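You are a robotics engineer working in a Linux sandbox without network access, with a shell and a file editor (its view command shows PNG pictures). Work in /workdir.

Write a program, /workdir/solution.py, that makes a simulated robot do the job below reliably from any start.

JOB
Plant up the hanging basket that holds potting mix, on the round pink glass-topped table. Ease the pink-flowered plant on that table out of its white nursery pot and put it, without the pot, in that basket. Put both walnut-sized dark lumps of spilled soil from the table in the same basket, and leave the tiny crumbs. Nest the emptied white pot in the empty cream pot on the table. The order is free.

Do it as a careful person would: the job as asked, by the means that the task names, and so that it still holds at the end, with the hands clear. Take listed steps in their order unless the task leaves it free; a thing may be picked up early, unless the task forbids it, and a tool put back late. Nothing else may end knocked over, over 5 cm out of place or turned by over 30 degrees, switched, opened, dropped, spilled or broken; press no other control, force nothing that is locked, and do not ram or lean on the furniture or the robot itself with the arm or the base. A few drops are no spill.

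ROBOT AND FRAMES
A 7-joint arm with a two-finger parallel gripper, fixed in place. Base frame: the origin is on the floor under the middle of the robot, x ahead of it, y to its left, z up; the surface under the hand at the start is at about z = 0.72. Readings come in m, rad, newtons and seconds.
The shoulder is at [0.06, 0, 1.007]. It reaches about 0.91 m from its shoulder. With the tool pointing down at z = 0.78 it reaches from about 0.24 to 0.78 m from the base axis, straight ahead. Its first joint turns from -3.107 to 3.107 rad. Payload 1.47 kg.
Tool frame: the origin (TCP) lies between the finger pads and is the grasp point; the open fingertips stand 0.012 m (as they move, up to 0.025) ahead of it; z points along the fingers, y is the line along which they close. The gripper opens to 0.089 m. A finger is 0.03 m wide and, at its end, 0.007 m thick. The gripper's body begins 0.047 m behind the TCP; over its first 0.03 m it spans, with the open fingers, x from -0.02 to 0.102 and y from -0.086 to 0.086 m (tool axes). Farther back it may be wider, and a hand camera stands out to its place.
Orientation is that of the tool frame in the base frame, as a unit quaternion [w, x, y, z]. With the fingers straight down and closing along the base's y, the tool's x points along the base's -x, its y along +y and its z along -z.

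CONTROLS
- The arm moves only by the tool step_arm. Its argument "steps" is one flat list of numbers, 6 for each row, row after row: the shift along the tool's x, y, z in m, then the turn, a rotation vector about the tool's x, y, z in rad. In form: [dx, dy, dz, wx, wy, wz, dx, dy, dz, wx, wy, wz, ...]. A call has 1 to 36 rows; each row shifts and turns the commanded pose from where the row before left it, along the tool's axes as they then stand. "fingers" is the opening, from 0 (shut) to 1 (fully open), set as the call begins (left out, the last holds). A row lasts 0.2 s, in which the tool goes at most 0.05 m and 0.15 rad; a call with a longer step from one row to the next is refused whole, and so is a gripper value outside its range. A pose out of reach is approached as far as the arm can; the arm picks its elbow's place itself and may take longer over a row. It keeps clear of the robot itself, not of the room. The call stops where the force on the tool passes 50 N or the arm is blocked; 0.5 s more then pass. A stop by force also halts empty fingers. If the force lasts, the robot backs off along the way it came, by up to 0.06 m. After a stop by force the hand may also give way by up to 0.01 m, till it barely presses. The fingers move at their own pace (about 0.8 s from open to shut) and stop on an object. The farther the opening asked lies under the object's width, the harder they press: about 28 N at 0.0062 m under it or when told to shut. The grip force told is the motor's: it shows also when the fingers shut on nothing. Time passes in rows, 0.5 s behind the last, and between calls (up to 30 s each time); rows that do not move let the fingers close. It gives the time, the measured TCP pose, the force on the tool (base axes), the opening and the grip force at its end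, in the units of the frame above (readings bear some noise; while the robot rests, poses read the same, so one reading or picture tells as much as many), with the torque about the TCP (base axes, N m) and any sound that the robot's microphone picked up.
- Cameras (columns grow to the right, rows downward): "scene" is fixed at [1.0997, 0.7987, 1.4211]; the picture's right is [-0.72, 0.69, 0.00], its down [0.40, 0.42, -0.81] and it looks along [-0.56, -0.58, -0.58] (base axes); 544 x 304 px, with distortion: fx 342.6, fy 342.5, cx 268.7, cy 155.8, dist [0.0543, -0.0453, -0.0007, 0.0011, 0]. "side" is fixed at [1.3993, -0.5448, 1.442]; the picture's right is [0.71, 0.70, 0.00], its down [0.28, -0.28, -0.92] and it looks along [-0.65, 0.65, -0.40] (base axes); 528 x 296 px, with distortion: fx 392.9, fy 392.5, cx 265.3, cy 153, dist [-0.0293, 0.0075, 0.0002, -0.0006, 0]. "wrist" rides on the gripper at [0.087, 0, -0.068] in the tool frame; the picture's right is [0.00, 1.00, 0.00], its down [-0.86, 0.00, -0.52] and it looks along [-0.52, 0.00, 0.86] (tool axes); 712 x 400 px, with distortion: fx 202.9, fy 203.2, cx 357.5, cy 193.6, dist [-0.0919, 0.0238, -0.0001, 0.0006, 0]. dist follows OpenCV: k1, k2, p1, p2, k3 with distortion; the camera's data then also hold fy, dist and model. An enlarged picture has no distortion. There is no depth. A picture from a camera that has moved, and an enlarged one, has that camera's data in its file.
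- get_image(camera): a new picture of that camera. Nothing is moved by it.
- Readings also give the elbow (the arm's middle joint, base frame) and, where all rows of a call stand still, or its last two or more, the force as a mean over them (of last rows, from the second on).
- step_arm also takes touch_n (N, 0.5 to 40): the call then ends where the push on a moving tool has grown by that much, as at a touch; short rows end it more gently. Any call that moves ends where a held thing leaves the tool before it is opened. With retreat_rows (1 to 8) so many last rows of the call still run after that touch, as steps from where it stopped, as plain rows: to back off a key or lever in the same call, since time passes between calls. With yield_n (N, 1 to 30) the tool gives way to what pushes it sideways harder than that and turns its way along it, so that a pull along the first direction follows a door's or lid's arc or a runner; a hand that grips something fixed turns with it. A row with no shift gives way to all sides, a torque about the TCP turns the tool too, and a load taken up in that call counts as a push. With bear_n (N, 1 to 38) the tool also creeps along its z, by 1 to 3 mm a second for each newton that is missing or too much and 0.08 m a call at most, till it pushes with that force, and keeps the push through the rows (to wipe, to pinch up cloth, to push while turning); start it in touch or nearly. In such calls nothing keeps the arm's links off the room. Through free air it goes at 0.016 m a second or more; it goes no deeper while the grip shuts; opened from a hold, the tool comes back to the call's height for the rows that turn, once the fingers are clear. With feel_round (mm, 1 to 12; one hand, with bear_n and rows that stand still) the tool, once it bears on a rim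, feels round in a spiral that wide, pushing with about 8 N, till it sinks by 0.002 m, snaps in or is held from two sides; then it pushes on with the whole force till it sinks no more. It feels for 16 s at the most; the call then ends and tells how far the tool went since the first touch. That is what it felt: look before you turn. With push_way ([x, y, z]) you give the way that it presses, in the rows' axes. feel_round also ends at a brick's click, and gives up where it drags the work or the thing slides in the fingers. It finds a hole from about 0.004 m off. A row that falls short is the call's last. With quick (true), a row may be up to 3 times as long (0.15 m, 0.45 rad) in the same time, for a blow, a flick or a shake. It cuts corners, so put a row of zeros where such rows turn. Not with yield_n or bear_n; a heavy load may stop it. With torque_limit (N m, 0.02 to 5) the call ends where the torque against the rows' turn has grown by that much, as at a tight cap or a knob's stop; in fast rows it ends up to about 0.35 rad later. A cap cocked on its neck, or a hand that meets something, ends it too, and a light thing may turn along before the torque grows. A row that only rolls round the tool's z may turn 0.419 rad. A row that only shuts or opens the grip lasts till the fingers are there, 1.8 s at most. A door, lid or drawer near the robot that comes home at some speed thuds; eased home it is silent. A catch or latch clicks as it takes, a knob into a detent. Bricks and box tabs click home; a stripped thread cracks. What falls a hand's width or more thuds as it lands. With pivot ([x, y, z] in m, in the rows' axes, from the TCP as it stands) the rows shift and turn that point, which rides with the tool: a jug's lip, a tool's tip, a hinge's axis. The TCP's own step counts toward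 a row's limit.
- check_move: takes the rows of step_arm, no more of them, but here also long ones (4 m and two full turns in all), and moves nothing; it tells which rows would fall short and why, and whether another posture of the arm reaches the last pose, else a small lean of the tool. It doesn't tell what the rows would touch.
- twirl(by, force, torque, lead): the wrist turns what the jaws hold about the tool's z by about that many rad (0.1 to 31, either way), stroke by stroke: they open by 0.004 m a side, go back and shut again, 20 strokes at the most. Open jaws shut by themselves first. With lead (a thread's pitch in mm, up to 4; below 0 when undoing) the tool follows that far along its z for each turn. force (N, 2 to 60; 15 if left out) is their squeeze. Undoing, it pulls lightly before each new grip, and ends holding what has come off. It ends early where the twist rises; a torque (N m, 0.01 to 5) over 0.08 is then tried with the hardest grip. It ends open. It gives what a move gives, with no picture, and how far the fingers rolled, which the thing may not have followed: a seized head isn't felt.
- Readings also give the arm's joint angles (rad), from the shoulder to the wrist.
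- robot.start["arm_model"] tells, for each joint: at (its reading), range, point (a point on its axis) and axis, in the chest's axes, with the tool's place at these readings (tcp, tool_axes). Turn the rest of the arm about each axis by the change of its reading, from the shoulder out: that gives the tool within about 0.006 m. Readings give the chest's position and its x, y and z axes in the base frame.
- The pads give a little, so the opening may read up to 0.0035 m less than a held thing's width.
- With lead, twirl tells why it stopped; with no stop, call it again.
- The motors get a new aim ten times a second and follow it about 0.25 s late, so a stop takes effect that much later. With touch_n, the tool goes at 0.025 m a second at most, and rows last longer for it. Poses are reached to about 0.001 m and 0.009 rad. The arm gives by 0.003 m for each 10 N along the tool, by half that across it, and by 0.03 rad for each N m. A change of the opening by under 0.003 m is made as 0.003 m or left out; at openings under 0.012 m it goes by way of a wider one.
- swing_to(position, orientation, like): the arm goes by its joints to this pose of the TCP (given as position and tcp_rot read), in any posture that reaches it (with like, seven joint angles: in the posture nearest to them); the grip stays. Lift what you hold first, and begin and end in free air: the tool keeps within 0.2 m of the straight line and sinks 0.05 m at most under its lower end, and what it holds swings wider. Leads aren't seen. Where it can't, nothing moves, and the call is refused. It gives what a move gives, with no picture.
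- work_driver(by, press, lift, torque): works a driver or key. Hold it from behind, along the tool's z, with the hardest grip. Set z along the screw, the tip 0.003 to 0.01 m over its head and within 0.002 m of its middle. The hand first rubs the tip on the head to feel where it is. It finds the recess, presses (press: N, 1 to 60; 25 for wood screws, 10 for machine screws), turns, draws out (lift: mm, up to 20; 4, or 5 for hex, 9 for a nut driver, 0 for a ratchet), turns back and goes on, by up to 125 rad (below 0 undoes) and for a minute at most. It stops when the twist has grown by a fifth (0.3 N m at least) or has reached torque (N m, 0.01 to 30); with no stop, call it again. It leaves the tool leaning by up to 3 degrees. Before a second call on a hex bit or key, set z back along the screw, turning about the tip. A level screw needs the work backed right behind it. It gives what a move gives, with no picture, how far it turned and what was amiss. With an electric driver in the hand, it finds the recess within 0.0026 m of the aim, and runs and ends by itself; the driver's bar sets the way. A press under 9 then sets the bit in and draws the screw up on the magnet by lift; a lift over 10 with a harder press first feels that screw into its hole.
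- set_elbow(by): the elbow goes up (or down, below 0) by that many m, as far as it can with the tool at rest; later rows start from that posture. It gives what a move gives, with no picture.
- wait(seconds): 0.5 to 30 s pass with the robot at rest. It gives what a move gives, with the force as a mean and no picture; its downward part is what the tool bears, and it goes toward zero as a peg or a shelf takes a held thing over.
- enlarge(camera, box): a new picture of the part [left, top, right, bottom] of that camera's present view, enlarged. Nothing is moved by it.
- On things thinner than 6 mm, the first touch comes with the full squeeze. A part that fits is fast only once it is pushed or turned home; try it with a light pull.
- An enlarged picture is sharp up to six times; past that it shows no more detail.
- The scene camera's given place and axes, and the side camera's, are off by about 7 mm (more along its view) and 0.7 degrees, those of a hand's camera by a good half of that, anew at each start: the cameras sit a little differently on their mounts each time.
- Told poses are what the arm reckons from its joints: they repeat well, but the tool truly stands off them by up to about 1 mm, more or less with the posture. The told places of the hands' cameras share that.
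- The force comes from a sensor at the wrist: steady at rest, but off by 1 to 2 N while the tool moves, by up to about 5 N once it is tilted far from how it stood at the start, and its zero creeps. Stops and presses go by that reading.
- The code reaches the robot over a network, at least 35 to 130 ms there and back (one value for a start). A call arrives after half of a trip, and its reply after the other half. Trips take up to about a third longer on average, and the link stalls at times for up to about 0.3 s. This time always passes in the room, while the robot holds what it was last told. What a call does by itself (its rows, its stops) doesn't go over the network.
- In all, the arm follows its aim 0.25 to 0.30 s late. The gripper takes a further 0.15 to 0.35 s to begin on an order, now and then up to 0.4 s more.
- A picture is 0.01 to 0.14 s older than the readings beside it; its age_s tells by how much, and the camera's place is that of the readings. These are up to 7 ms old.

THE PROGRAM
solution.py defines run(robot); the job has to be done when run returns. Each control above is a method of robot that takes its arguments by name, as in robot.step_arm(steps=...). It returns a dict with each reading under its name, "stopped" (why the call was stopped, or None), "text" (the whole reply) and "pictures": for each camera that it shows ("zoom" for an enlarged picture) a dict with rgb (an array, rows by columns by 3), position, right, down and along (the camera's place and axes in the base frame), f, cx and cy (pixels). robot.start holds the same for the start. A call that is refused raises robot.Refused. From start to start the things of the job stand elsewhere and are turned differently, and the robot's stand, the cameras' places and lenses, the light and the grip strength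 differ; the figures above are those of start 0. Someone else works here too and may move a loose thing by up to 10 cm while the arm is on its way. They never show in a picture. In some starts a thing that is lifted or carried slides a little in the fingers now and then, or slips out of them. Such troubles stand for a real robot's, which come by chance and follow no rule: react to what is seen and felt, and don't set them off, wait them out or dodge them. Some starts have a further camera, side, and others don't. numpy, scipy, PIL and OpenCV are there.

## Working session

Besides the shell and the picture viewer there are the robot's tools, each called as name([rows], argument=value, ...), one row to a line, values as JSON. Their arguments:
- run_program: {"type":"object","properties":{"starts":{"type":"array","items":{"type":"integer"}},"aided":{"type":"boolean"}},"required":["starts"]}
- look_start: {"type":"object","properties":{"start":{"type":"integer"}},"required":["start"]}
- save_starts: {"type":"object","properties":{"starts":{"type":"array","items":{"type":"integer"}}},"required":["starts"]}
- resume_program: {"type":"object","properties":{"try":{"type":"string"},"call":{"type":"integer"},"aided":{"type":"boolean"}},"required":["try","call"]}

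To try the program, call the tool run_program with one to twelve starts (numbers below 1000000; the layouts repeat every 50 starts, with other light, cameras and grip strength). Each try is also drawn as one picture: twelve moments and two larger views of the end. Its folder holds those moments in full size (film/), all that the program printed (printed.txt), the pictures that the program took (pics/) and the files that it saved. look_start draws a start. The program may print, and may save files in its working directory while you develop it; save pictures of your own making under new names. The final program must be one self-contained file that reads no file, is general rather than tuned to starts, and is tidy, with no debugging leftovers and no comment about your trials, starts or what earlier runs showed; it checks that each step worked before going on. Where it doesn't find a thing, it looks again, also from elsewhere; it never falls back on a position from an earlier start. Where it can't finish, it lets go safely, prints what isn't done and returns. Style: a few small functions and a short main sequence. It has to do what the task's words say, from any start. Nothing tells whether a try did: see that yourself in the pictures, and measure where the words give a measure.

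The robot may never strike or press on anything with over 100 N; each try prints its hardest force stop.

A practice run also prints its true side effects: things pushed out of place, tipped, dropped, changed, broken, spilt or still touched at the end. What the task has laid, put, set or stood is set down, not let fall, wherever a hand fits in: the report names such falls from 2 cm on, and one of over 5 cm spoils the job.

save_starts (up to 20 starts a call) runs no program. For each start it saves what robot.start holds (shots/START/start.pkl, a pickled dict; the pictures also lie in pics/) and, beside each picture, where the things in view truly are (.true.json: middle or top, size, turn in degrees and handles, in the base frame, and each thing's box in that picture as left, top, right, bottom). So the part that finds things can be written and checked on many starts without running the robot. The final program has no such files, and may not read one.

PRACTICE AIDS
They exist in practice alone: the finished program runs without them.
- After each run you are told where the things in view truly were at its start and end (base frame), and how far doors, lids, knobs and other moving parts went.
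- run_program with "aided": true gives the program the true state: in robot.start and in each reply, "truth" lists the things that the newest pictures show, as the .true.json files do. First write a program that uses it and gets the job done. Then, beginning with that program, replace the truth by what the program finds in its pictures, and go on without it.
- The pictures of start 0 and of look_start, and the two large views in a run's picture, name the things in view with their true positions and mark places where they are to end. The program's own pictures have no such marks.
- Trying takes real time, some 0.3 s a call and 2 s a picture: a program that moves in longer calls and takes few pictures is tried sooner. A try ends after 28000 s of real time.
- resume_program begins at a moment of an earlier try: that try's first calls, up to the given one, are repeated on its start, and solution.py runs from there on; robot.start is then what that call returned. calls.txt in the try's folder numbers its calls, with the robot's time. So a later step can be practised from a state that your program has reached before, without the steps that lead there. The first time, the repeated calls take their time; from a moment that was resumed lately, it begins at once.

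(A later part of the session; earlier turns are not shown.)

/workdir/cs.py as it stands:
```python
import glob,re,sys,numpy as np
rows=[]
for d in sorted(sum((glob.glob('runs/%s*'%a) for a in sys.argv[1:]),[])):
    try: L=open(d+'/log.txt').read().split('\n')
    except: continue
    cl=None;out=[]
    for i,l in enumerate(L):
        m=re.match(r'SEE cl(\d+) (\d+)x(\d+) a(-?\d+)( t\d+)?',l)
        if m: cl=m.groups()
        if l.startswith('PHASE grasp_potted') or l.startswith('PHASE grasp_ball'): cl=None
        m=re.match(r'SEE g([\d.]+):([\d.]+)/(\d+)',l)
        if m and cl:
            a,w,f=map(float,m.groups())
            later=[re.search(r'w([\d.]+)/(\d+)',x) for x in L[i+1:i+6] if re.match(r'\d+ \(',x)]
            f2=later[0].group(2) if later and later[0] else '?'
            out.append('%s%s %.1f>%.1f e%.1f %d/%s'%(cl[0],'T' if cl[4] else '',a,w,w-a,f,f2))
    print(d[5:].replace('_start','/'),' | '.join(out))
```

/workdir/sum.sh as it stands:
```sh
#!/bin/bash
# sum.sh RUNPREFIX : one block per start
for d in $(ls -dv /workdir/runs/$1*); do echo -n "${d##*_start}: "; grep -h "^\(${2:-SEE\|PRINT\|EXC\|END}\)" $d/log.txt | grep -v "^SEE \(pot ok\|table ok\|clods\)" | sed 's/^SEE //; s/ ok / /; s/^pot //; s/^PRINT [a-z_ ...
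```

run_program(starts=[83,84,87,88,89,90,91,92], aided=true)

```text
start 83: the program ran to its end; ended at 430 s after 227 calls; force stops 0; side effects: none; picture: runs/132_start83/film.png
truly, at the start (base frame, m): pink calibrachoa plant middle [0.378, 0.193, 0.776], turned -45.0 degrees; planted hanging basket middle [0.643, 0.415, 0.798], turned -35.0 degrees; soil clod middle [0.609, 0.022, 0.736], turned -41.0 degrees; soil clod middle [0.47, 0.102, 0.732], turned 151.0 degrees; pink calibrachoa nursery pot middle [0.378, 0.193, 0.781], turned -165.0 degrees; spare nursery pot middle [0.672, 0.092, 0.781], turned -45.0 degrees; pink calibrachoa shoots middle [0.376, 0.256, 0.901], turned to 0.2 degrees (shut 0.0, open -50.0); pink calibrachoa shoots middle [0.307, 0.202, 0.874], turned to 0.2 degrees (shut 0.0, open -50.0); plant label middle [0.382, 0.409, 0.89], turned 51.0 degrees; plant food jar lid middle [0.36, 0.428, 0.88], turned -39.0 degrees; pink calibrachoa shoots middle [0.383, 0.132, 0.896], turned to 0.1 degrees (shut 0.0, open -50.0); pink calibrachoa shoots middle [0.438, 0.189, 0.904], turned to 0.1 degrees (shut 0.0, open -50.0); plant food jar middle [0.36, 0.428, 0.803], turned -39.0 degrees
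truly, at the end (base frame, m): pink calibrachoa plant middle [0.696, 0.496, 0.838], turned -48.0 degrees; planted hanging basket middle [0.644, 0.415, 0.798], turned -35.0 degrees; soil clod middle [0.564, 0.445, 0.796], turned 42.0 degrees; soil clod middle [0.566, 0.395, 0.815], turned 164.0 degrees; pink calibrachoa nursery pot middle [0.669, 0.09, 0.82], turned 176.0 degrees; spare nursery pot middle [0.668, 0.09, 0.781], turned -45.0 degrees; plant label middle [0.382, 0.409, 0.89], turned 51.0 degrees; plant food jar lid middle [0.36, 0.428, 0.88], turned -39.0 degrees; pink calibrachoa shoots middle [0.665, 0.561, 0.939], turned to -8.2 degrees (shut 0.0, open -50.0); pink calibrachoa shoots middle [0.733, 0.495, 0.968], turned to -0.6 degrees (shut 0.0, open -50.0); plant food jar middle [0.36, 0.428, 0.803], turned -39.0 degrees; pink calibrachoa shoots middle [0.731, 0.608, 0.914], turned to 0.9 degrees (shut 0.0, open -50.0); pink calibrachoa shoots middle [0.79, 0.539, 0.934], turned to 0.6 degrees (shut 0.0, open -50.0); basket hanger cord middle [0.462, 0.427, 0.723]; basket hanger hook middle [0.445, 0.509, 0.723], turned 15.0 degrees; soil crumb middle [0.346, 0.255, 0.725], turned -45.0 degrees
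truly, parts that move: pink calibrachoa shoots turns from 0 (shut) to -50 (open) degrees: 0.2 at the start, 0.2 to 0.2 on the way, 0.2 at the end; pink calibrachoa shoots turns from 0 (shut) to -50 (open) degrees: 0.2 at the start, 0.2 to 0.2 on the way, 0.2 at the end; pink calibrachoa shoots turns from 0 (shut) to -50 (open) degrees: 0.1 at the start, 0.1 to 0.1 on the way, 0.1 at the end; pink calibrachoa shoots turns from 0 (shut) to -50 (open) degrees: 0.1 at the start, 0.1 to 0.1 on the way, 0.1 at the end; pink calibrachoa shoots turns from 0 (shut) to -50 (open) degrees: -9.3 at the start, -9.3 to -9.3 on the way, -9.3 at the end; pink calibrachoa shoots turns from 0 (shut) to -50 (open) degrees: 0.2 at the start, 0.2 to 0.2 on the way, 0.2 at the end; pink calibrachoa shoots turns from 0 (shut) to -50 (open) degrees: 0.1 at the start, 0.1 to 0.1 on the way, 0.1 at the end; pink calibrachoa shoots turns from 0 (shut) to -50 (open) degrees: 0.2 at the start, 0.2 to 0.2 on the way, 0.2 at the end

start 84: the program ran to its end; ended at 427 s after 228 calls; force stops 0; side effects: none; picture: runs/132_start84/film.png
truly, at the start (base frame, m): pink calibrachoa plant middle [0.449, 0.193, 0.776], turned -45.0 degrees; planted hanging basket middle [0.714, 0.415, 0.798], turned -35.0 degrees; soil clod middle [0.559, 0.05, 0.736], turned 139.0 degrees; soil clod middle [0.59, 0.123, 0.732], turned 10.0 degrees; pink calibrachoa nursery pot middle [0.448, 0.193, 0.781], turned -165.0 degrees; spare nursery pot middle [0.742, 0.092, 0.781], turned -45.0 degrees; pink calibrachoa shoots middle [0.454, 0.132, 0.896], turned to 0.1 degrees (shut 0.0, open -50.0); pink calibrachoa shoots middle [0.509, 0.189, 0.904], turned to 0.1 degrees (shut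 0.0, open -50.0); pink calibrachoa shoots middle [0.378, 0.202, 0.874], turned to 0.2 degrees (shut 0.0, open -50.0); pink calibrachoa shoots middle [0.447, 0.256, 0.901], turned to 0.2 degrees (shut 0.0, open -50.0)
truly, at the end (base frame, m): pink calibrachoa plant middle [0.76, 0.488, 0.84], turned -63.0 degrees; planted hanging basket middle [0.715, 0.415, 0.798], turned -35.0 degrees; soil clod middle [0.637, 0.447, 0.802], turned 126.0 degrees; soil clod middle [0.638, 0.389, 0.817], turned 12.0 degrees; pink calibrachoa nursery pot middle [0.74, 0.091, 0.818], turned 173.0 degrees; spare nursery pot middle [0.74, 0.091, 0.781], turned -41.0 degrees; plant label middle [0.452, 0.409, 0.89], turned 51.0 degrees; plant food jar lid middle [0.43, 0.428, 0.88], turned -39.0 degrees; pink calibrachoa shoots middle [0.759, 0.462, 0.972], turned to -0.7 degrees (shut 0.0, open -50.0); pink calibrachoa shoots middle [0.712, 0.545, 0.938], turned to -5.4 degrees (shut 0.0, open -50.0); plant food jar middle [0.43, 0.428, 0.803], turned -39.0 degrees; pink calibrachoa shoots middle [0.83, 0.497, 0.962], turned to 0.5 degrees (shut 0.0, open -50.0); pink calibrachoa shoots middle [0.792, 0.579, 0.942], turned to 1.0 degrees (shut 0.0, open -50.0); basket hanger cord middle [0.533, 0.427, 0.723]; basket hanger hook middle [0.516, 0.51, 0.723], turned 15.0 degrees; soil crumb middle [0.417, 0.255, 0.725], turned -45.0 degrees
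truly, parts that move: pink calibrachoa shoots turns from 0 (shut) to -50 (open) degrees: 0.1 at the start, 0.1 to 0.1 on the way, 0.1 at the end; pink calibrachoa shoots turns from 0 (shut) to -50 (open) degrees: 0.1 at the start, 0.1 to 0.1 on the way, 0.1 at the end; pink calibrachoa shoots turns from 0 (shut) to -50 (open) degrees: 0.2 at the start, 0.2 to 0.2 on the way, 0.2 at the end; pink calibrachoa shoots turns from 0 (shut) to -50 (open) degrees: 0.2 at the start, 0.2 to 0.2 on the way, 0.2 at the end; pink calibrachoa shoots turns from 0 (shut) to -50 (open) degrees: -9.2 at the start, -9.2 to -9.2 on the way, -9.2 at the end; pink calibrachoa shoots turns from 0 (shut) to -50 (open) degrees: 0.2 at the start, 0.2 to 0.2 on the way, 0.2 at the end; pink calibrachoa shoots turns from 0 (shut) to -50 (open) degrees: 0.1 at the start, 0.1 to 0.1 on the way, 0.1 at the end; pink calibrachoa shoots turns from 0 (shut) to -50 (open) degrees: 0.2 at the start, 0.2 to 0.2 on the way, 0.2 at the end

start 87: the program ran to its end; ended at 412 s after 218 calls; force stops 0; side effects: none; picture: runs/132_start87/film.png
truly, at the start (base frame, m): pink calibrachoa plant middle [0.281, 0.354, 0.776], turned 0.0 degrees; planted hanging basket middle [0.312, 0.698, 0.798], turned 10.0 degrees; soil clod middle [0.501, 0.286, 0.738], turned -172.0 degrees; soil clod middle [0.5, 0.398, 0.732], turned -9.0 degrees; pink calibrachoa nursery pot middle [0.281, 0.354, 0.781], turned -120.0 degrees; spare nursery pot middle [0.56, 0.49, 0.781], turned 0.0 degrees; pink calibrachoa shoots middle [0.328, 0.314, 0.896], turned to 0.1 degrees (shut 0.0, open -50.0); pink calibrachoa shoots middle [0.326, 0.394, 0.904], turned to 0.1 degrees (shut 0.0,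 open -50.0); pink calibrachoa shoots middle [0.225, 0.31, 0.874], turned to 0.2 degrees (shut 0.0, open -50.0); pink calibrachoa shoots middle [0.235, 0.397, 0.901], turned to 0.2 degrees (shut 0.0, open -50.0); plant label middle [0.131, 0.509, 0.89], turned 96.0 degrees
truly, at the end (base frame, m): pink calibrachoa plant middle [0.304, 0.795, 0.843], turned -28.0 degrees; planted hanging basket middle [0.312, 0.698, 0.798], turned 10.0 degrees; soil clod middle [0.245, 0.659, 0.793], turned -84.0 degrees; soil clod middle [0.262, 0.629, 0.815], turned 4.0 degrees; pink calibrachoa nursery pot middle [0.557, 0.488, 0.816], turned -152.0 degrees; spare nursery pot middle [0.558, 0.489, 0.781], turned 0.0 degrees; pink calibrachoa shoots middle [0.327, 0.774, 0.974], turned to -0.6 degrees (shut 0.0, open -50.0); pink calibrachoa shoots middle [0.238, 0.813, 0.944], turned to -3.8 degrees (shut 0.0, open -50.0); plant label middle [0.131, 0.509, 0.89], turned 96.0 degrees; plant food jar lid middle [0.102, 0.507, 0.88], turned 6.0 degrees; pink calibrachoa shoots middle [0.364, 0.844, 0.961], turned to 0.5 degrees (shut 0.0, open -50.0); pink calibrachoa shoots middle [0.285, 0.888, 0.945], turned to 0.9 degrees (shut 0.0, open -50.0); plant food jar middle [0.102, 0.507, 0.803], turned 6.0 degrees; basket hanger cord middle [0.175, 0.579, 0.723]; basket hanger hook middle [0.105, 0.625, 0.723], turned 60.0 degrees
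truly, parts that move: pink calibrachoa shoots turns from 0 (shut) to -50 (open) degrees: 0.1 at the start, 0.1 to 0.1 on the way, 0.1 at the end; pink calibrachoa shoots turns from 0 (shut) to -50 (open) degrees: 0.1 at the start, 0.1 to 0.1 on the way, 0.1 at the end; pink calibrachoa shoots turns from 0 (shut) to -50 (open) degrees: 0.2 at the start, 0.2 to 0.2 on the way, 0.2 at the end; pink calibrachoa shoots turns from 0 (shut) to -50 (open) degrees: 0.2 at the start, 0.2 to 0.2 on the way, 0.2 at the end; pink calibrachoa shoots turns from 0 (shut) to -50 (open) degrees: -8.1 at the start, -8.1 to -8.1 on the way, -8.1 at the end; pink calibrachoa shoots turns from 0 (shut) to -50 (open) degrees: 0.2 at the start, 0.2 to 0.2 on the way, 0.2 at the end; pink calibrachoa shoots turns from 0 (shut) to -50 (open) degrees: 0.2 at the start, 0.2 to 0.2 on the way, 0.2 at the end; pink calibrachoa shoots turns from 0 (shut) to -50 (open) degrees: 0.3 at the start, 0.3 to 0.3 on the way, 0.3 at the end

start 88: the program ran to its end; ended at 423 s after 219 calls; force stops 0; side effects: none; picture: runs/132_start88/film.png
truly, at the start (base frame, m): pink calibrachoa plant middle [0.413, 0.229, 0.776], turned -45.0 degrees; planted hanging basket middle [0.679, 0.45, 0.798], turned -35.0 degrees; soil clod middle [0.481, 0.11, 0.736], turned -20.0 degrees; soil clod middle [0.619, 0.042, 0.732], turned 71.0 degrees; pink calibrachoa nursery pot middle [0.413, 0.229, 0.781], turned -165.0 degrees; spare nursery pot middle [0.707, 0.128, 0.781], turned -45.0 degrees; pink calibrachoa shoots middle [0.411, 0.292, 0.901], turned to 0.2 degrees (shut 0.0, open -50.0); pink calibrachoa shoots middle [0.473, 0.225, 0.904], turned to 0.1 degrees (shut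 0.0, open -50.0); pink calibrachoa shoots middle [0.419, 0.167, 0.896], turned to 0.1 degrees (shut 0.0, open -50.0); pink calibrachoa shoots middle [0.343, 0.237, 0.874], turned to 0.2 degrees (shut 0.0, open -50.0); plant label middle [0.417, 0.444, 0.89], turned 51.0 degrees; plant food jar lid middle [0.395, 0.464, 0.88], turned -39.0 degrees; plant food jar middle [0.395, 0.464, 0.803], turned -39.0 degrees; soil crumb middle [0.339, 0.375, 0.724], turned -45.0 degrees; basket hanger cord middle [0.498, 0.462, 0.723]
truly, at the end (base frame, m): pink calibrachoa plant middle [0.717, 0.527, 0.843], turned -68.0 degrees; planted hanging basket middle [0.679, 0.45, 0.798], turned -35.0 degrees; soil clod middle [0.614, 0.456, 0.813], turned -36.0 degrees; soil clod middle [0.601, 0.479, 0.791], turned 159.0 degrees; pink calibrachoa nursery pot middle [0.706, 0.126, 0.818], turned 167.0 degrees; spare nursery pot middle [0.707, 0.126, 0.781], turned -45.0 degrees; plant label middle [0.417, 0.444, 0.89], turned 51.0 degrees; plant food jar lid middle [0.395, 0.464, 0.88], turned -39.0 degrees; pink calibrachoa shoots middle [0.705, 0.493, 0.973], turned to -0.5 degrees (shut 0.0, open -50.0); pink calibrachoa shoots middle [0.664, 0.581, 0.939], turned to -3.1 degrees (shut 0.0, open -50.0); plant food jar middle [0.395, 0.464, 0.803], turned -39.0 degrees; pink calibrachoa shoots middle [0.778, 0.524, 0.97], turned to 0.5 degrees (shut 0.0, open -50.0); pink calibrachoa shoots middle [0.747, 0.609, 0.952], turned to 0.9 degrees (shut 0.0, open -50.0); basket hanger cord middle [0.498, 0.462, 0.723]; basket hanger hook middle [0.481, 0.545, 0.723], turned 15.0 degrees; soil crumb middle [0.381, 0.288, 0.725], turned -46.0 degrees
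truly, parts that move: pink calibrachoa shoots turns from 0 (shut) to -50 (open) degrees: 0.2 at the start, 0.2 to 0.2 on the way, 0.2 at the end; pink calibrachoa shoots turns from 0 (shut) to -50 (open) degrees: 0.1 at the start, 0.1 to 0.1 on the way, 0.1 at the end; pink calibrachoa shoots turns from 0 (shut) to -50 (open) degrees: 0.1 at the start, -9.2 to 0.1 on the way, -9.2 at the end; pink calibrachoa shoots turns from 0 (shut) to -50 (open) degrees: 0.2 at the start, 0.2 to 0.2 on the way, 0.2 at the end; pink calibrachoa shoots turns from 0 (shut) to -50 (open) degrees: 0.3 at the start, 0.3 to 0.3 on the way, 0.3 at the end; pink calibrachoa shoots turns from 0 (shut) to -50 (open) degrees: -8.7 at the start, -8.7 to -8.7 on the way, -8.7 at the end; pink calibrachoa shoots turns from 0 (shut) to -50 (open) degrees: 0.1 at the start, 0.1 to 0.1 on the way, 0.1 at the end; pink calibrachoa shoots turns from 0 (shut) to -50 (open) degrees: 0.2 at the start, 0.2 to 0.2 on the way, 0.2 at the end

start 89: the program ran to its end; ended at 434 s after 227 calls; force stops 0; side effects: none; picture: runs/132_start89/film.png
truly, at the start (base frame, m): pink calibrachoa plant middle [0.378, 0.193, 0.776], turned -45.0 degrees; planted hanging basket middle [0.643, 0.415, 0.798], turned -35.0 degrees; soil clod middle [0.562, 0.111, 0.736], turned -140.0 degrees; soil clod middle [0.494, 0.148, 0.732], turned -156.0 degrees; pink calibrachoa nursery pot middle [0.378, 0.193, 0.781], turned -165.0 degrees; spare nursery pot middle [0.672, 0.092, 0.781], turned -45.0 degrees; pink calibrachoa shoots middle [0.383, 0.132, 0.896], turned to 0.1 degrees (shut 0.0, open -50.0); pink calibrachoa shoots middle [0.438, 0.189, 0.904], turned to 0.1 degrees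 (shut 0.0, open -50.0); pink calibrachoa shoots middle [0.307, 0.202, 0.874], turned to 0.2 degrees (shut 0.0, open -50.0); pink calibrachoa shoots middle [0.376, 0.256, 0.901], turned to 0.2 degrees (shut 0.0, open -50.0)
truly, at the end (base frame, m): pink calibrachoa plant middle [0.683, 0.488, 0.841], turned -67.0 degrees; planted hanging basket middle [0.643, 0.415, 0.798], turned -35.0 degrees; soil clod middle [0.572, 0.431, 0.791], turned 43.0 degrees; soil clod middle [0.572, 0.39, 0.817], turned -139.0 degrees; pink calibrachoa nursery pot middle [0.668, 0.091, 0.818], turned 175.0 degrees; spare nursery pot middle [0.668, 0.091, 0.781], turned -42.0 degrees; pink calibrachoa shoots middle [0.672, 0.443, 0.968], turned to -0.2 degrees (shut 0.0, open -50.0); pink calibrachoa shoots middle [0.628, 0.533, 0.94], turned to -2.0 degrees (shut 0.0, open -50.0); plant label middle [0.382, 0.409, 0.89], turned 51.0 degrees; plant food jar lid middle [0.36, 0.428, 0.88], turned -39.0 degrees; pink calibrachoa shoots middle [0.745, 0.476, 0.968], turned to 0.6 degrees (shut 0.0, open -50.0); pink calibrachoa shoots middle [0.713, 0.562, 0.957], turned to 0.8 degrees (shut 0.0, open -50.0); plant food jar middle [0.36, 0.428, 0.803], turned -39.0 degrees; basket hanger cord middle [0.462, 0.427, 0.723]; basket hanger hook middle [0.445, 0.509, 0.723], turned 15.0 degrees; soil crumb middle [0.346, 0.255, 0.725], turned -45.0 degrees
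truly, parts that move: pink calibrachoa shoots turns from 0 (shut) to -50 (open) degrees: 0.1 at the start, 0.1 to 0.1 on the way, 0.1 at the end; pink calibrachoa shoots turns from 0 (shut) to -50 (open) degrees: 0.1 at the start, 0.1 to 0.1 on the way, 0.1 at the end; pink calibrachoa shoots turns from 0 (shut) to -50 (open) degrees: 0.2 at the start, 0.2 to 0.2 on the way, 0.2 at the end; pink calibrachoa shoots turns from 0 (shut) to -50 (open) degrees: 0.2 at the start, 0.2 to 0.2 on the way, 0.2 at the end; pink calibrachoa shoots turns from 0 (shut) to -50 (open) degrees: -9.9 at the start, -9.9 to -9.9 on the way, -9.9 at the end; pink calibrachoa shoots turns from 0 (shut) to -50 (open) degrees: 0.2 at the start, 0.2 to 0.2 on the way, 0.2 at the end; pink calibrachoa shoots turns from 0 (shut) to -50 (open) degrees: 0.1 at the start, 0.1 to 0.1 on the way, 0.1 at the end; pink calibrachoa shoots turns from 0 (shut) to -50 (open) degrees: 0.2 at the start, 0.2 to 0.2 on the way, 0.2 at the end

start 90: the program ran to its end; ended at 475 s after 253 calls; force stops 0; side effects: none; picture: runs/132_start90/film.png
truly, at the start (base frame, m): pink calibrachoa plant middle [0.342, 0.228, 0.776], turned -45.0 degrees; planted hanging basket middle [0.608, 0.45, 0.798], turned -35.0 degrees; soil clod middle [0.442, 0.074, 0.736], turned -45.0 degrees; soil clod middle [0.482, 0.161, 0.732], turned -16.0 degrees; pink calibrachoa nursery pot middle [0.342, 0.229, 0.781], turned -165.0 degrees; spare nursery pot middle [0.636, 0.128, 0.781], turned -45.0 degrees; plant food jar lid middle [0.324, 0.464, 0.88], turned -39.0 degrees; plant label middle [0.346, 0.444, 0.89], turned 51.0 degrees; pink calibrachoa shoots middle [0.341, 0.292, 0.901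], turned to 0.2 degrees (shut 0.0, open -50.0); pink calibrachoa shoots middle [0.272, 0.237, 0.874], turned to 0.2 degrees (shut 0.0, open -50.0); plant food jar middle [0.324, 0.464, 0.803], turned -39.0 degrees; pink calibrachoa shoots middle [0.403, 0.225, 0.904], turned to 0.1 degrees (shut 0.0, open -50.0); pink calibrachoa shoots middle [0.348, 0.167, 0.896], turned to 0.1 degrees (shut 0.0, open -50.0)
truly, at the end (base frame, m): pink calibrachoa plant middle [0.645, 0.523, 0.838], turned -67.0 degrees; planted hanging basket middle [0.608, 0.45, 0.798], turned -35.0 degrees; soil clod middle [0.526, 0.469, 0.801], turned -45.0 degrees; soil clod middle [0.543, 0.435, 0.813], turned 90.0 degrees; pink calibrachoa nursery pot middle [0.632, 0.126, 0.817], turned 172.0 degrees; spare nursery pot middle [0.632, 0.126, 0.781], turned -41.0 degrees; pink calibrachoa shoots middle [0.605, 0.565, 0.945], turned to -0.1 degrees (shut 0.0, open -50.0); pink calibrachoa shoots middle [0.654, 0.473, 0.963], turned to -0.4 degrees (shut 0.0, open -50.0); plant label middle [0.346, 0.444, 0.89], turned 51.0 degrees; plant food jar lid middle [0.324, 0.464, 0.88], turned -39.0 degrees; pink calibrachoa shoots middle [0.726, 0.505, 0.952], turned to 0.6 degrees (shut 0.0, open -50.0); pink calibrachoa shoots middle [0.693, 0.591, 0.951], turned to 0.8 degrees (shut 0.0, open -50.0); plant food jar middle [0.324, 0.464, 0.803], turned -39.0 degrees; basket hanger cord middle [0.427, 0.462, 0.723]; basket hanger hook middle [0.41, 0.545, 0.723], turned 15.0 degrees; soil crumb middle [0.311, 0.29, 0.725], turned -45.0 degrees
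truly, parts that move: pink calibrachoa shoots turns from 0 (shut) to -50 (open) degrees: 0.2 at the start, 0.2 to 0.2 on the way, 0.2 at the end; pink calibrachoa shoots turns from 0 (shut) to -50 (open) degrees: 0.2 at the start, 0.2 to 0.2 on the way, 0.2 at the end; pink calibrachoa shoots turns from 0 (shut) to -50 (open) degrees: 0.1 at the start, 0.1 to 0.1 on the way, 0.1 at the end; pink calibrachoa shoots turns from 0 (shut) to -50 (open) degrees: 0.1 at the start, 0.1 to 0.1 on the way, 0.1 at the end; pink calibrachoa shoots turns from 0 (shut) to -50 (open) degrees: -9.7 at the start, -9.7 to -9.7 on the way, -9.7 at the end; pink calibrachoa shoots turns from 0 (shut) to -50 (open) degrees: 0.2 at the start, 0.2 to 0.2 on the way, 0.2 at the end; pink calibrachoa shoots turns from 0 (shut) to -50 (open) degrees: 0.1 at the start, 0.1 to 0.1 on the way, 0.1 at the end; pink calibrachoa shoots turns from 0 (shut) to -50 (open) degrees: 0.2 at the start, 0.2 to 0.2 on the way, 0.2 at the end

start 91: the program ran to its end; ended at 467 s after 238 calls; force stops 0; side effects: none; picture: runs/132_start91/film.png
truly, at the start (base frame, m): pink calibrachoa plant middle [0.449, 0.193, 0.776], turned -45.0 degrees; planted hanging basket middle [0.714, 0.415, 0.798], turned -35.0 degrees; soil clod middle [0.595, 0.075, 0.736], turned 112.0 degrees; soil clod middle [0.59, 0.174, 0.732], turned 177.0 degrees; pink calibrachoa nursery pot middle [0.448, 0.193, 0.781], turned -165.0 degrees; spare nursery pot middle [0.742, 0.092, 0.781], turned -45.0 degrees; pink calibrachoa shoots middle [0.378, 0.202, 0.874], turned to 0.2 degrees (shut 0.0, open -50.0); pink calibrachoa shoots middle [0.447, 0.256, 0.901], turned to 0.2 degrees (shut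 0.0, open -50.0); plant label middle [0.452, 0.409, 0.89], turned 51.0 degrees; plant food jar lid middle [0.43, 0.428, 0.88], turned -39.0 degrees; pink calibrachoa shoots middle [0.454, 0.132, 0.896], turned to 0.1 degrees (shut 0.0, open -50.0); pink calibrachoa shoots middle [0.509, 0.189, 0.904], turned to 0.1 degrees (shut 0.0, open -50.0); plant food jar middle [0.43, 0.428, 0.803], turned -39.0 degrees
truly, at the end (base frame, m): pink calibrachoa plant middle [0.763, 0.497, 0.842], turned -72.0 degrees; planted hanging basket middle [0.714, 0.415, 0.798], turned -35.0 degrees; soil clod middle [0.636, 0.441, 0.801], turned 118.0 degrees; soil clod middle [0.641, 0.41, 0.811], turned -68.0 degrees; pink calibrachoa nursery pot middle [0.741, 0.093, 0.818], turned 167.0 degrees; spare nursery pot middle [0.741, 0.092, 0.781], turned -45.0 degrees; plant label middle [0.452, 0.409, 0.89], turned 51.0 degrees; plant food jar lid middle [0.43, 0.428, 0.88], turned -39.0 degrees; pink calibrachoa shoots middle [0.752, 0.454, 0.969], turned to -0.4 degrees (shut 0.0, open -50.0); pink calibrachoa shoots middle [0.715, 0.547, 0.942], turned to -1.6 degrees (shut 0.0, open -50.0); plant food jar middle [0.43, 0.428, 0.803], turned -39.0 degrees; pink calibrachoa shoots middle [0.828, 0.48, 0.967], turned to 0.5 degrees (shut 0.0, open -50.0); pink calibrachoa shoots middle [0.802, 0.568, 0.956], turned to 0.9 degrees (shut 0.0, open -50.0); basket hanger cord middle [0.533, 0.427, 0.723]; basket hanger hook middle [0.516, 0.51, 0.723], turned 15.0 degrees; soil crumb middle [0.416, 0.254, 0.725], turned -46.0 degrees
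truly, parts that move: pink calibrachoa shoots turns from 0 (shut) to -50 (open) degrees: 0.2 at the start, 0.2 to 0.2 on the way, 0.2 at the end; pink calibrachoa shoots turns from 0 (shut) to -50 (open) degrees: 0.2 at the start, 0.2 to 0.2 on the way, 0.2 at the end; pink calibrachoa shoots turns from 0 (shut) to -50 (open) degrees: 0.1 at the start, 0.1 to 0.1 on the way, 0.1 at the end; pink calibrachoa shoots turns from 0 (shut) to -50 (open) degrees: 0.1 at the start, 0.1 to 0.1 on the way, 0.1 at the end; pink calibrachoa shoots turns from 0 (shut) to -50 (open) degrees: -8.8 at the start, -8.8 to -8.8 on the way, -8.8 at the end; pink calibrachoa shoots turns from 0 (shut) to -50 (open) degrees: 0.1 at the start, 0.1 to 0.1 on the way, 0.1 at the end; pink calibrachoa shoots turns from 0 (shut) to -50 (open) degrees: 0.2 at the start, 0.2 to 0.2 on the way, 0.2 at the end; pink calibrachoa shoots turns from 0 (shut) to -50 (open) degrees: 0.2 at the start, 0.2 to 0.2 on the way, 0.2 at the end

start 92: the program ran to its end; ended at 477 s after 247 calls; force stops 0; side effects: none; picture: runs/132_start92/film.png
truly, at the start (base frame, m): pink calibrachoa plant middle [0.378, 0.193, 0.776], turned -45.0 degrees; planted hanging basket middle [0.643, 0.415, 0.798], turned -35.0 degrees; soil clod middle [0.564, 0.035, 0.736], turned 42.0 degrees; soil clod middle [0.501, 0.068, 0.732], turned 128.0 degrees; pink calibrachoa nursery pot middle [0.378, 0.193, 0.781], turned -165.0 degrees; spare nursery pot middle [0.672, 0.092, 0.781], turned -45.0 degrees; pink calibrachoa shoots middle [0.383, 0.132, 0.896], turned to 0.1 degrees (shut 0.0, open -50.0); pink calibrachoa shoots middle [0.438, 0.189, 0.904], turned to 0.1 degrees (shut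 0.0, open -50.0); pink calibrachoa shoots middle [0.307, 0.202, 0.874], turned to 0.2 degrees (shut 0.0, open -50.0); pink calibrachoa shoots middle [0.376, 0.256, 0.901], turned to 0.2 degrees (shut 0.0, open -50.0)
truly, at the end (base frame, m): pink calibrachoa plant middle [0.685, 0.488, 0.839], turned -67.0 degrees; planted hanging basket middle [0.644, 0.415, 0.798], turned -35.0 degrees; soil clod middle [0.568, 0.434, 0.8], turned 133.0 degrees; soil clod middle [0.589, 0.412, 0.814], turned 87.0 degrees; pink calibrachoa nursery pot middle [0.67, 0.09, 0.818], turned 172.0 degrees; spare nursery pot middle [0.67, 0.09, 0.781], turned -42.0 degrees; pink calibrachoa shoots middle [0.669, 0.455, 0.969], turned to -0.5 degrees (shut 0.0, open -50.0); pink calibrachoa shoots middle [0.629, 0.541, 0.934], turned to -5.5 degrees (shut 0.0, open -50.0); plant label middle [0.382, 0.409, 0.89], turned 51.0 degrees; plant food jar lid middle [0.36, 0.428, 0.88], turned -39.0 degrees; pink calibrachoa shoots middle [0.742, 0.487, 0.968], turned to 0.5 degrees (shut 0.0, open -50.0); pink calibrachoa shoots middle [0.71, 0.571, 0.948], turned to 0.7 degrees (shut 0.0, open -50.0); plant food jar middle [0.36, 0.428, 0.803], turned -39.0 degrees; basket hanger cord middle [0.462, 0.427, 0.723]; basket hanger hook middle [0.445, 0.509, 0.723], turned 15.0 degrees; soil crumb middle [0.346, 0.255, 0.725], turned -45.0 degrees
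truly, parts that move: pink calibrachoa shoots turns from 0 (shut) to -50 (open) degrees: 0.1 at the start, -8.4 to 0.1 on the way, -8.4 at the end; pink calibrachoa shoots turns from 0 (shut) to -50 (open) degrees: 0.1 at the start, 0.1 to 0.1 on the way, 0.1 at the end; pink calibrachoa shoots turns from 0 (shut) to -50 (open) degrees: 0.2 at the start, 0.2 to 0.2 on the way, 0.2 at the end; pink calibrachoa shoots turns from 0 (shut) to -50 (open) degrees: 0.2 at the start, 0.2 to 0.2 on the way, 0.2 at the end; pink calibrachoa shoots turns from 0 (shut) to -50 (open) degrees: 0.3 at the start, 0.3 to 0.3 on the way, 0.3 at the end; pink calibrachoa shoots turns from 0 (shut) to -50 (open) degrees: -9.7 at the start, -9.7 to -9.7 on the way, -9.7 at the end; pink calibrachoa shoots turns from 0 (shut) to -50 (open) degrees: 0.2 at the start, 0.2 to 0.2 on the way, 0.2 at the end; pink calibrachoa shoots turns from 0 (shut) to -50 (open) degrees: 0.2 at the start, 0.2 to 0.2 on the way, 0.2 at the end
```

```bash
cd /workdir; ./sum.sh 132 'PRINT\|EXC\|END\|SEE gap'; python3 cs.py 132
```

```text
83: END tilt 32 [0.28 0.45 0.85]
84: gap -0 grasp_clod|gap -1 carry_clod|END tilt 16 [0.1  0.26 0.96]
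87: gap 0 grasp_clod|gap -0 carry_clod|END tilt 16 [0.   0.27 0.96]
88: gap 5 carry_clod|END tilt 12 [0.06 0.19 0.98]
89: END tilt 7 [0.05 0.12 0.99]
90: !it slipped out of the fingers|END tilt 13 [0.21 0.07 0.98]
91: !the lump is no longer there|gap -0 grasp_clod|gap 1 carry_clod|END tilt 8 [0.09 0.11 0.99]
92: gap 4 grasp_clod|!the lump is no longer there|END tilt 12 [0.02 0.21 0.98]
132/83 49 41.1>45.4 e4.3 10/10 | 41 32.9>36.8 e3.9 8/9
132/84 49 34.2>37.0 e2.8 9/8 | 41 33.2>36.0 e2.8 9/8
132/87 49 34.2>37.2 e3.0 11/10 | 41 33.1>36.0 e2.9 9/9
132/88 41 33.3>36.4 e3.1 8/8 | 49 34.2>37.1 e2.9 10/7
132/89 49 34.2>37.2 e3.0 7/8 | 41 34.3>37.6 e3.3 8/8
132/90 49 34.2>38.3 e4.1 12/0 | 49 34.2>38.0 e3.8 11/10 | 41 34.3>38.3 e4.0 9/10
132/91 49 34.2>37.5 e3.3 11/11 | 41 34.3>38.0 e3.7 12/11
132/92 49 34.2>36.8 e2.6 10/8 | 41 33.1>35.8 e2.7 11/8
```

```bash
cd /workdir && ls && wc -l src/*.py && cat src/a_core.py
```

```text
an97.py
b.sh
ball.py
bloss.npy
branch_cases.pkl
cal.npy
com.py
cs.py
cw.py
cw2.py
e1.py
e10.py
e11.py
e12.py
e13.py
e14.py
e15.py
e16.py
e17.py
e18.py
e19.py
e2.py
e20.py
e21.py
e22.py
e23.py
e24.py
e25.py
e26.py
e27.py
e28.py
e29.py
e3.py
e30.py
e31.py
e32.py
e33.py
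e34.py
e35.py
e36.py
e37.py
e38.py
e39.py
e4.py
e40.py
e41.py
e42.py
e5.py
e6.py
e7.py
e8.py
e9.py
f.sh
hmap.py
kin1.py
kin2.py
kin3.py
lay.py
lib.py
mk.sh
mkjob.py
mkp.sh
mv.py
o.png
o1.png
o_map.png
ortho.py
pics
pics.py
place.py
pour.py
runs
shots
show.sh
solution.py
src
src_ctx10
src_ctx11
src_ctx12
src_ctx13
src_ctx14
src_ctx15
src_ctx7
src_ctx8
src_ctx9
st0.py
st1.py
st2.py
st3.py
st4.py
st5.py
st6.py
st7.py
start0
sum.sh
ta.py
tb.py
tb2.py
tb3.py
tb4.py
tc.py
tcal.py
te.py
te2.py
te3.py
te4.py
th.py
tilt.py
tk.py
tl.py
tn.py
tools.py
trial.py
trial2.py
tw.py
tz.py
v
v1.png
vt.py
  323 src/a_core.py
   47 src/b_truth.py
  239 src/b_view.py
  685 src/c_task.py
  120 src/d_debug.py
    7 src/e_params.py
    2 src/p0.py
   11 src/p1.py
   32 src/p10.py
    3 src/p11.py
    9 src/p12.py
   19 src/p13.py
   30 src/p14.py
    9 src/p15.py
   24 src/p2.py
   25 src/p3.py
   18 src/p4.py
   26 src/p5.py
   43 src/p6.py
   10 src/p7.py
   13 src/p8.py
   18 src/p9.py
   12 src/v.py
 1725 total
"""Plant up the hanging basket.

The foliage gives the fingers no hold, so the plant is unpotted as a gardener would: the pot is
tipped over the table and drawn off the root ball, which is then lifted by its sides.
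"""
from contextlib import suppress
from itertools import product

import cv2
import numpy as np
from scipy.spatial.transform import Rotation, Slerp

UP = np.array([0.0, 0.0, 1.0])
TABLE = 0.72
OPEN = 0.089
POT_FOOT, POT_RIM, POT_HEIGHT = 0.0375, 0.0535, 0.122
BALL_FOOT, BALL_TOP, BALL_HEIGHT = 0.033, 0.0455, 0.105
BASKET_RIM, BASKET_HEIGHT = 0.187, 0.155
GLASS, TABLE_RIM = 0.29, 0.306
LYING, POT_LYING, NESTED = 69, 82.5, 0.036
TRAVEL = 1.07
# How far beyond the basket's middle the plant is set, to leave the hand room behind it.
REACH = 0.108

# Places on the table are given by their distance from its middle and their angle from the basket.
# Where the emptied pot is stood; the ways between plant and cream pot; the places before the basket's rim.
STAND = (0.247, 214.8)
LOW_WAYS = ([], [(0.21, 215)], [(0.16, 222)], [(0.11, 230)], [(0.21, 215), (0.11, 230)], [(0.16, 222), (0.11, 230)])
GATES = ((0.05, 240), (0.12, 260))
# The pot's mouth while it is drawn off the root ball: along the table, over it, and the pot's tilt.
POUR = ((0.116, 0.04, 80), (0.11, 0.05, 95), (0.095, 0.052, 106), (0.07, 0.05, 106), (0.04, 0.042, 106),
        (0.03, 0.024, 103), (0.018, 0.009, 100), (-0.025, 0.007, 99), (-0.04, 0.03, 97))
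# The hand on its way out of the basket: back, up, and the dip of the fingers.
EXIT = ((0.03, 0.008, 24), (0.06, 0.018, 27), (0.09, 0.035, 30), (0.115, 0.075, 37), (0.14, 0.13, 45), (0.16, 0.25, 50))
# How far the hand is round the pot from the top while tipping it.
POUR_SIDE = 35
# The hand on the root ball (forward and up in the ball's axes, and the dip): as it is taken, and as it usually hangs.
BALL_HOLD, SAGGED_HOLD = (-0.004, 0.072, 16), (-0.005, 0.071, 13)
# The hand on its way along the lying root ball.
SLIDE_ON = ((-0.11, 0.012, 13), (-0.045, 0.015, 13), (-0.02, 0.025, 13), (-0.011, 0.048, 14), BALL_HOLD)
# A lump's narrow and long width as it is seen, loose soil and all, and that of its firm core.
NARROW_CORE = ((0.0335, 0.0395, 0.045), (0.027, 0.0362, 0.0377))
LONG_CORE = ((0.035, 0.043, 0.0465, 0.0495), (0.03, 0.0378, 0.0378, 0.0446))


class Setback(Exception):
    """A step did not work; it can be tried again after a new look."""


class Slip(Setback):
    """The held thing has left the fingers."""


# ---------------------------------------------------------------- geometry (angles in degrees)

def unit(v):
    return v / np.linalg.norm(v)


def heading(azimuth):
    return np.array([np.cos(np.radians(azimuth)), np.sin(np.radians(azimuth)), 0.0])


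def azimuth_of(v):
    return np.degrees(np.arctan2(v[1], v[0]))


def wrapped(angle):
    return (angle + 180) % 360 - 180


def turn(axis, angle):
    return Rotation.from_rotvec(np.radians(angle) * np.asarray(axis, float)).as_matrix()


def at_height(p, z):
    return np.array([p[0], p[1], z])


def apart(a, b):
    return np.hypot(a[0] - b[0], a[1] - b[1])


def above(place):
    """The nearest point to a place that the arm reaches with ease at the height of travel."""
    radius = np.hypot(place[0], place[1])
    return at_height(np.asarray(place) * np.clip(radius, 0.34, 0.66) / radius, TRAVEL)


def tool(azimuth, pitch=0.0, roll=0.0):
    """Fingers down, then raised by pitch towards the azimuth; the camera is behind or below."""
    return turn(UP, azimuth) @ turn([0, 1, 0], 180 - pitch) @ turn(UP, roll)


def leaning(azimuth, tilt):
    """A thing's axes (forward, left, own up) when it is tipped towards the azimuth."""
    return turn(UP, azimuth) @ turn([0, 1, 0], tilt)


def rotation_vector(matrix):
    return Rotation.from_matrix(matrix).as_rotvec()


# ---------------------------------------------------------------- arm

class Kinematics:
    def __init__(self, start):
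        model = start["arm_model"]
        self.zero = np.array(model["at"])
        self.limits = np.array(model["range"])
        self.points = np.array(model["point"]) + start["chest position"]
        self.axes = np.array([unit(np.array(a)) for a in model["axis"]])
        self.tcp = np.array(model["tcp"]) + start["chest position"]
        self.frame = Rotation.from_quat(np.roll(start["tcp_rot"], -1)).as_matrix()

    def forward(self, joints):
        R, t, points, axes = np.eye(3), np.zeros(3), [], []
        turns = Rotation.from_rotvec(self.axes * (joints - self.zero)[:, None]).as_matrix()
        for step, point, axis in zip(turns, self.points, self.axes):
            points.append(R @ point + t)
            axes.append(R @ axis)
            t, R = t + R @ (point - step @ point), R @ step
        return R @ self.tcp + t, R @ self.frame, np.array(points), np.array(axes)

    def solve(self, joints, p, R, rounds):
        joints, ease = np.array(joints, float), np.array([1, 1, 0.3, 1, 1, 1, 1])
        for _ in range(rounds):
            now, frame, points, axes = self.forward(joints)
            error = np.r_[p - now, 0.3 * rotation_vector(R @ frame.T)]
            J = np.vstack([np.cross(axes, now - points).T, 0.3 * axes.T]) * ease
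            step = ease * (J.T @ np.linalg.solve(J @ J.T + 1e-4 * np.eye(6), error))
            joints += step * min(1, 0.4 / max(np.abs(step).max(), 1e-9))
        return joints, np.linalg.norm(error)

    def posture(self, p, R):
        """The joint angles of the elbow-up arm at the pose, and how far it stays off the pose."""
        joints = np.array([np.arctan2(p[1], p[0]), 0.4, 0, 1.7, 0, 1.05, 0])
        joints[6] = swing_and_twist(self.forward(joints)[1], R)[1]
        joints, error = self.solve(joints, p, R, 16)
        joints[6] = np.radians(wrapped(np.degrees(joints[6])))
        return joints, error

    def at_ease(self, p, R):
        """Whether the arm holds the pose with its elbow well bent."""
        joints, error = self.posture(p, R)
        return error < 0.002 and joints[3] > 0.75

    def reaches(self, p, R, obstacles):
        """Whether the arm holds the pose away from its stops, with its forearm clear of the obstacles."""
        joints, error = self.posture(p, R)
        room = np.minimum(joints - self.limits[:, 0], self.limits[:, 1] - joints)
        _, _, points, axes = self.forward(joints)
        forearm = points[4] - np.outer([0, 0.07, 0.14], axes[4])
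        return (error < 0.002 and room.min() > 0.25 and joints[3] > 0.75 and joints[5] > 0.2
                and least_gap(forearm, 0.055, obstacles) > 0)

    def passes(self, poses, obstacles):
        """Whether the arm gets from the first pose through the others, with no roll across the wrist's stop."""
        return (all(self.reaches(*pose, obstacles) for pose in poses[:0:-1])
                and np.abs(np.diff([self.posture(*pose)[0][6] for pose in poses])).max() < np.pi)


def swing_and_twist(R0, R1):
    """The turn from R0 to R1 as a swing of the tool's z and a twist about it (rad)."""
    normal = np.cross(R0[:, 2], R1[:, 2])
    size = np.linalg.norm(normal)
    swing = normal / max(size, 1e-9) * np.arctan2(size, R0[:, 2] @ R1[:, 2])
    return swing, rotation_vector((Rotation.from_rotvec(swing).as_matrix() @ R0).T @ R1)[2]


class Arm:
    def __init__(self, robot):
        self.robot = robot
        self.kinematics = Kinematics(robot.start)
        self.aim = OPEN
        self.read(robot.start)

    def read(self, reply):
        self.p = np.array(reply["position"])
        self.R = Rotation.from_quat(np.roll(reply["tcp_rot"], -1)).as_matrix()
        self.joints = np.array(reply["joint angles"])
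        self.force = np.array(reply["ft_force"])
        self.torque = np.array(reply["wrist_torque"])
        self.width, self.squeeze = reply["grip_width"], reply["finger_force"]

    def way(self, poses, step, sweep):
        """Poses a short step apart, from here on; the wrist rolls the way that avoids its stop."""
        way, joints = [(self.p, self.R)], self.joints
        for p1, R1 in poses:
            p0, R0 = way[-1]
            swing, twist = swing_and_twist(R0, R1)

            def pose(s):
                swung = Rotation.from_rotvec(s * swing).as_matrix() @ R0
                return p0 + s * (p1 - p0), swung @ turn(UP, np.degrees(s * twist))

            for s in np.linspace(0, 1, 7)[1:]:
                joints, _ = self.kinematics.solve(joints, *pose(s), 2)
            if abs(joints[6]) > np.pi + 0.1 and abs(twist) > 0.3:
                other_way = 2 * np.pi * np.sign(joints[6])
                twist, joints[6] = twist - other_way, joints[6] - other_way
            angle = np.hypot(np.linalg.norm(swing), twist)
            count = int(np.ceil(max(np.linalg.norm(p1 - p0) / step, angle / sweep) - 1e-6))
            way += [pose(s) for s in np.linspace(0, 1, count + 1)[1:]]
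        return way

    def off(self, pose):
        p, R = pose
        return np.linalg.norm(self.p - p) + 0.15 * np.linalg.norm(rotation_vector(self.R.T @ R))

    def follow(self, poses, step=0.04, sweep=0.13, **options):
        """Move through the poses. Returns whether a touch that was asked for ended the move."""
        way = self.way(poses, step, sweep)
        while len(way) > 1:
            rows = [np.r_[Ra.T @ (pb - pa), rotation_vector(Ra.T @ Rb)]
                    for (pa, Ra), (pb, Rb) in zip(way[:36], way[1:37])]
            reply = self.robot.step_arm(steps=np.ravel(rows).tolist(), **options)
            self.read(reply)
            stop, done = reply["stopped"] or "", len(rows)
            if "touch_n" in options and "changed by" in stop:
                return True
            if "left the tool" in stop:
                self.rest()
                if not self.holds():
                    self.grip(self.aim + 0.015)
                    raise Slip("it slipped out of the fingers")
                nearest = min(range(done + 1), key=lambda k: self.off(way[k]))
                way = self.way(way[min(nearest + 1, len(way) - 1):], 1.1 * step, 1.1 * sweep)
            elif stop:
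                raise Setback(stop)
            else:
                way = way[done:]
        if self.off(poses[-1]) > 0.02:
            raise Setback("the arm fell short")
        return False

    def go(self, p, R=None, **options):
        return self.follow([(np.array(p), self.R if R is None else R)], **options)

    def lower(self, z, force):
        """Go straight down till something is felt, to the height z at most."""
        return self.go(at_height(self.p, z), step=0.004, touch_n=force)

    def grip(self, width):
        before, self.aim = self.width, width
        self.read(self.robot.step_arm(steps=[0.0] * 6, fingers=float(np.clip(width / OPEN, 0, 1))))
        if abs(self.width - before) < 0.0015 < abs(self.width - width):
            self.rest()

    def holds(self):
        return self.squeeze > 1.2 and self.width > 0.002

    def rest(self, seconds=0.5):
        self.read(self.robot.wait(seconds=seconds))

    def load(self):
        self.rest()
        return -self.force[2]

    def aloft(self, p, R):
        """The frame for the height of travel over a pose: its own, or with the fingers straight down."""
        if self.kinematics.at_ease(above(p), R):
            return R
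        return Rotation.from_rotvec(swing_and_twist(R, tool(0))[0]).as_matrix() @ R

    def travel(self, p, R, opening):
        """With the hand empty: rise above everything on the table, swing over, and come down."""
        if self.p[2] < TRAVEL - 0.02:
            self.go(above(self.p), self.aloft(self.p, self.R))
        over = self.aloft(p, R)
        try:
            self.read(self.robot.swing_to(position=above(p).tolist(),
                                          orientation=np.roll(Rotation.from_matrix(over).as_quat(), 1).tolist(),
                                          like=self.kinematics.posture(above(p), over)[0].tolist()))
        except self.robot.Refused:
            self.go(above(p), over)
        self.go(p, R, fingers=opening / OPEN)


# ---------------------------------------------------------------- room for the hand

def hand_balls(width):
    """Balls (x, y, z, radius in the tool frame) that cover the hand and its camera."""
    y = width / 2
    pairs = [(0, y, 0.003, 0.016), (0, y + 0.015, -0.03, 0.02), (0, 0.03 + 0.8 * y, -0.06, 0.021)]
    return np.array(pairs + [(x, -y, z, r) for x, y, z, r in pairs] + [
        (0, 0, -0.065, 0.03), (0, 0, -0.11, 0.055), (0, 0, -0.16, 0.055), (0, 0, -0.21, 0.055),
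        (0.05, 0, -0.085, 0.018), (0.087, 0, -0.075, 0.022)])


def least_gap(points, radii, obstacles):
    """The least gap between balls and obstacles, which are rings: (middle, radii, heights over the table)."""
    gap = np.inf
    for middle, inner, outer, low, high in obstacles:
        r, z = np.linalg.norm(points[..., :2] - middle[:2], axis=-1), points[..., 2] - TABLE
        out = np.array([np.maximum(inner - r if inner else -1, r - outer), np.maximum(low - z, z - high)])
        distance = np.linalg.norm(np.maximum(out, 0), axis=0) + np.minimum(out.max(axis=0), 0)
        gap = min(gap, (distance - radii).min())
    return gap


def clearance(poses, width, obstacles):
    """The least gap between the hand and the obstacles on the way through the poses."""
    knots, times = np.arange(len(poses)), np.linspace(0, len(poses) - 1, 10 * len(poses) - 9)
    places = np.array([np.interp(times, knots, along) for along in zip(*(p for p, _ in poses))]).T
    frames = Slerp(knots, Rotation.from_matrix([R for _, R in poses]))(times).as_matrix()
    balls = hand_balls(width)
    return least_gap(places[:, None] + balls[:, :3] @ frames.transpose(0, 2, 1), balls[:, 3], obstacles)


def best_way(arm, ways, width, obstacles, enough, in_hand=False):
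    """Of (cost, poses) pairs, the reachable poses that best weigh cost against room (in mm)."""
    gaps = [clearance(poses, width, obstacles) for _, poses in ways]
    ranks = [cost - 1000 * (min(gap, enough) + 3 * min(gap, 0)) for (cost, _), gap in zip(ways, gaps)]
    for k in np.argsort(ranks):
        if (in_hand or gaps[k] > -0.008) and arm.kinematics.passes(ways[k][1], obstacles):
            return ways[k][1]
    raise Setback("there is no room for the hand")


def drawn_back(p, R, distance, straight):
    """The pose at a distance along a way out that runs straight back for a stretch and then up."""
    return p - min(distance, straight) * R[:, 2] + max(distance - straight, 0) * UP, R
```

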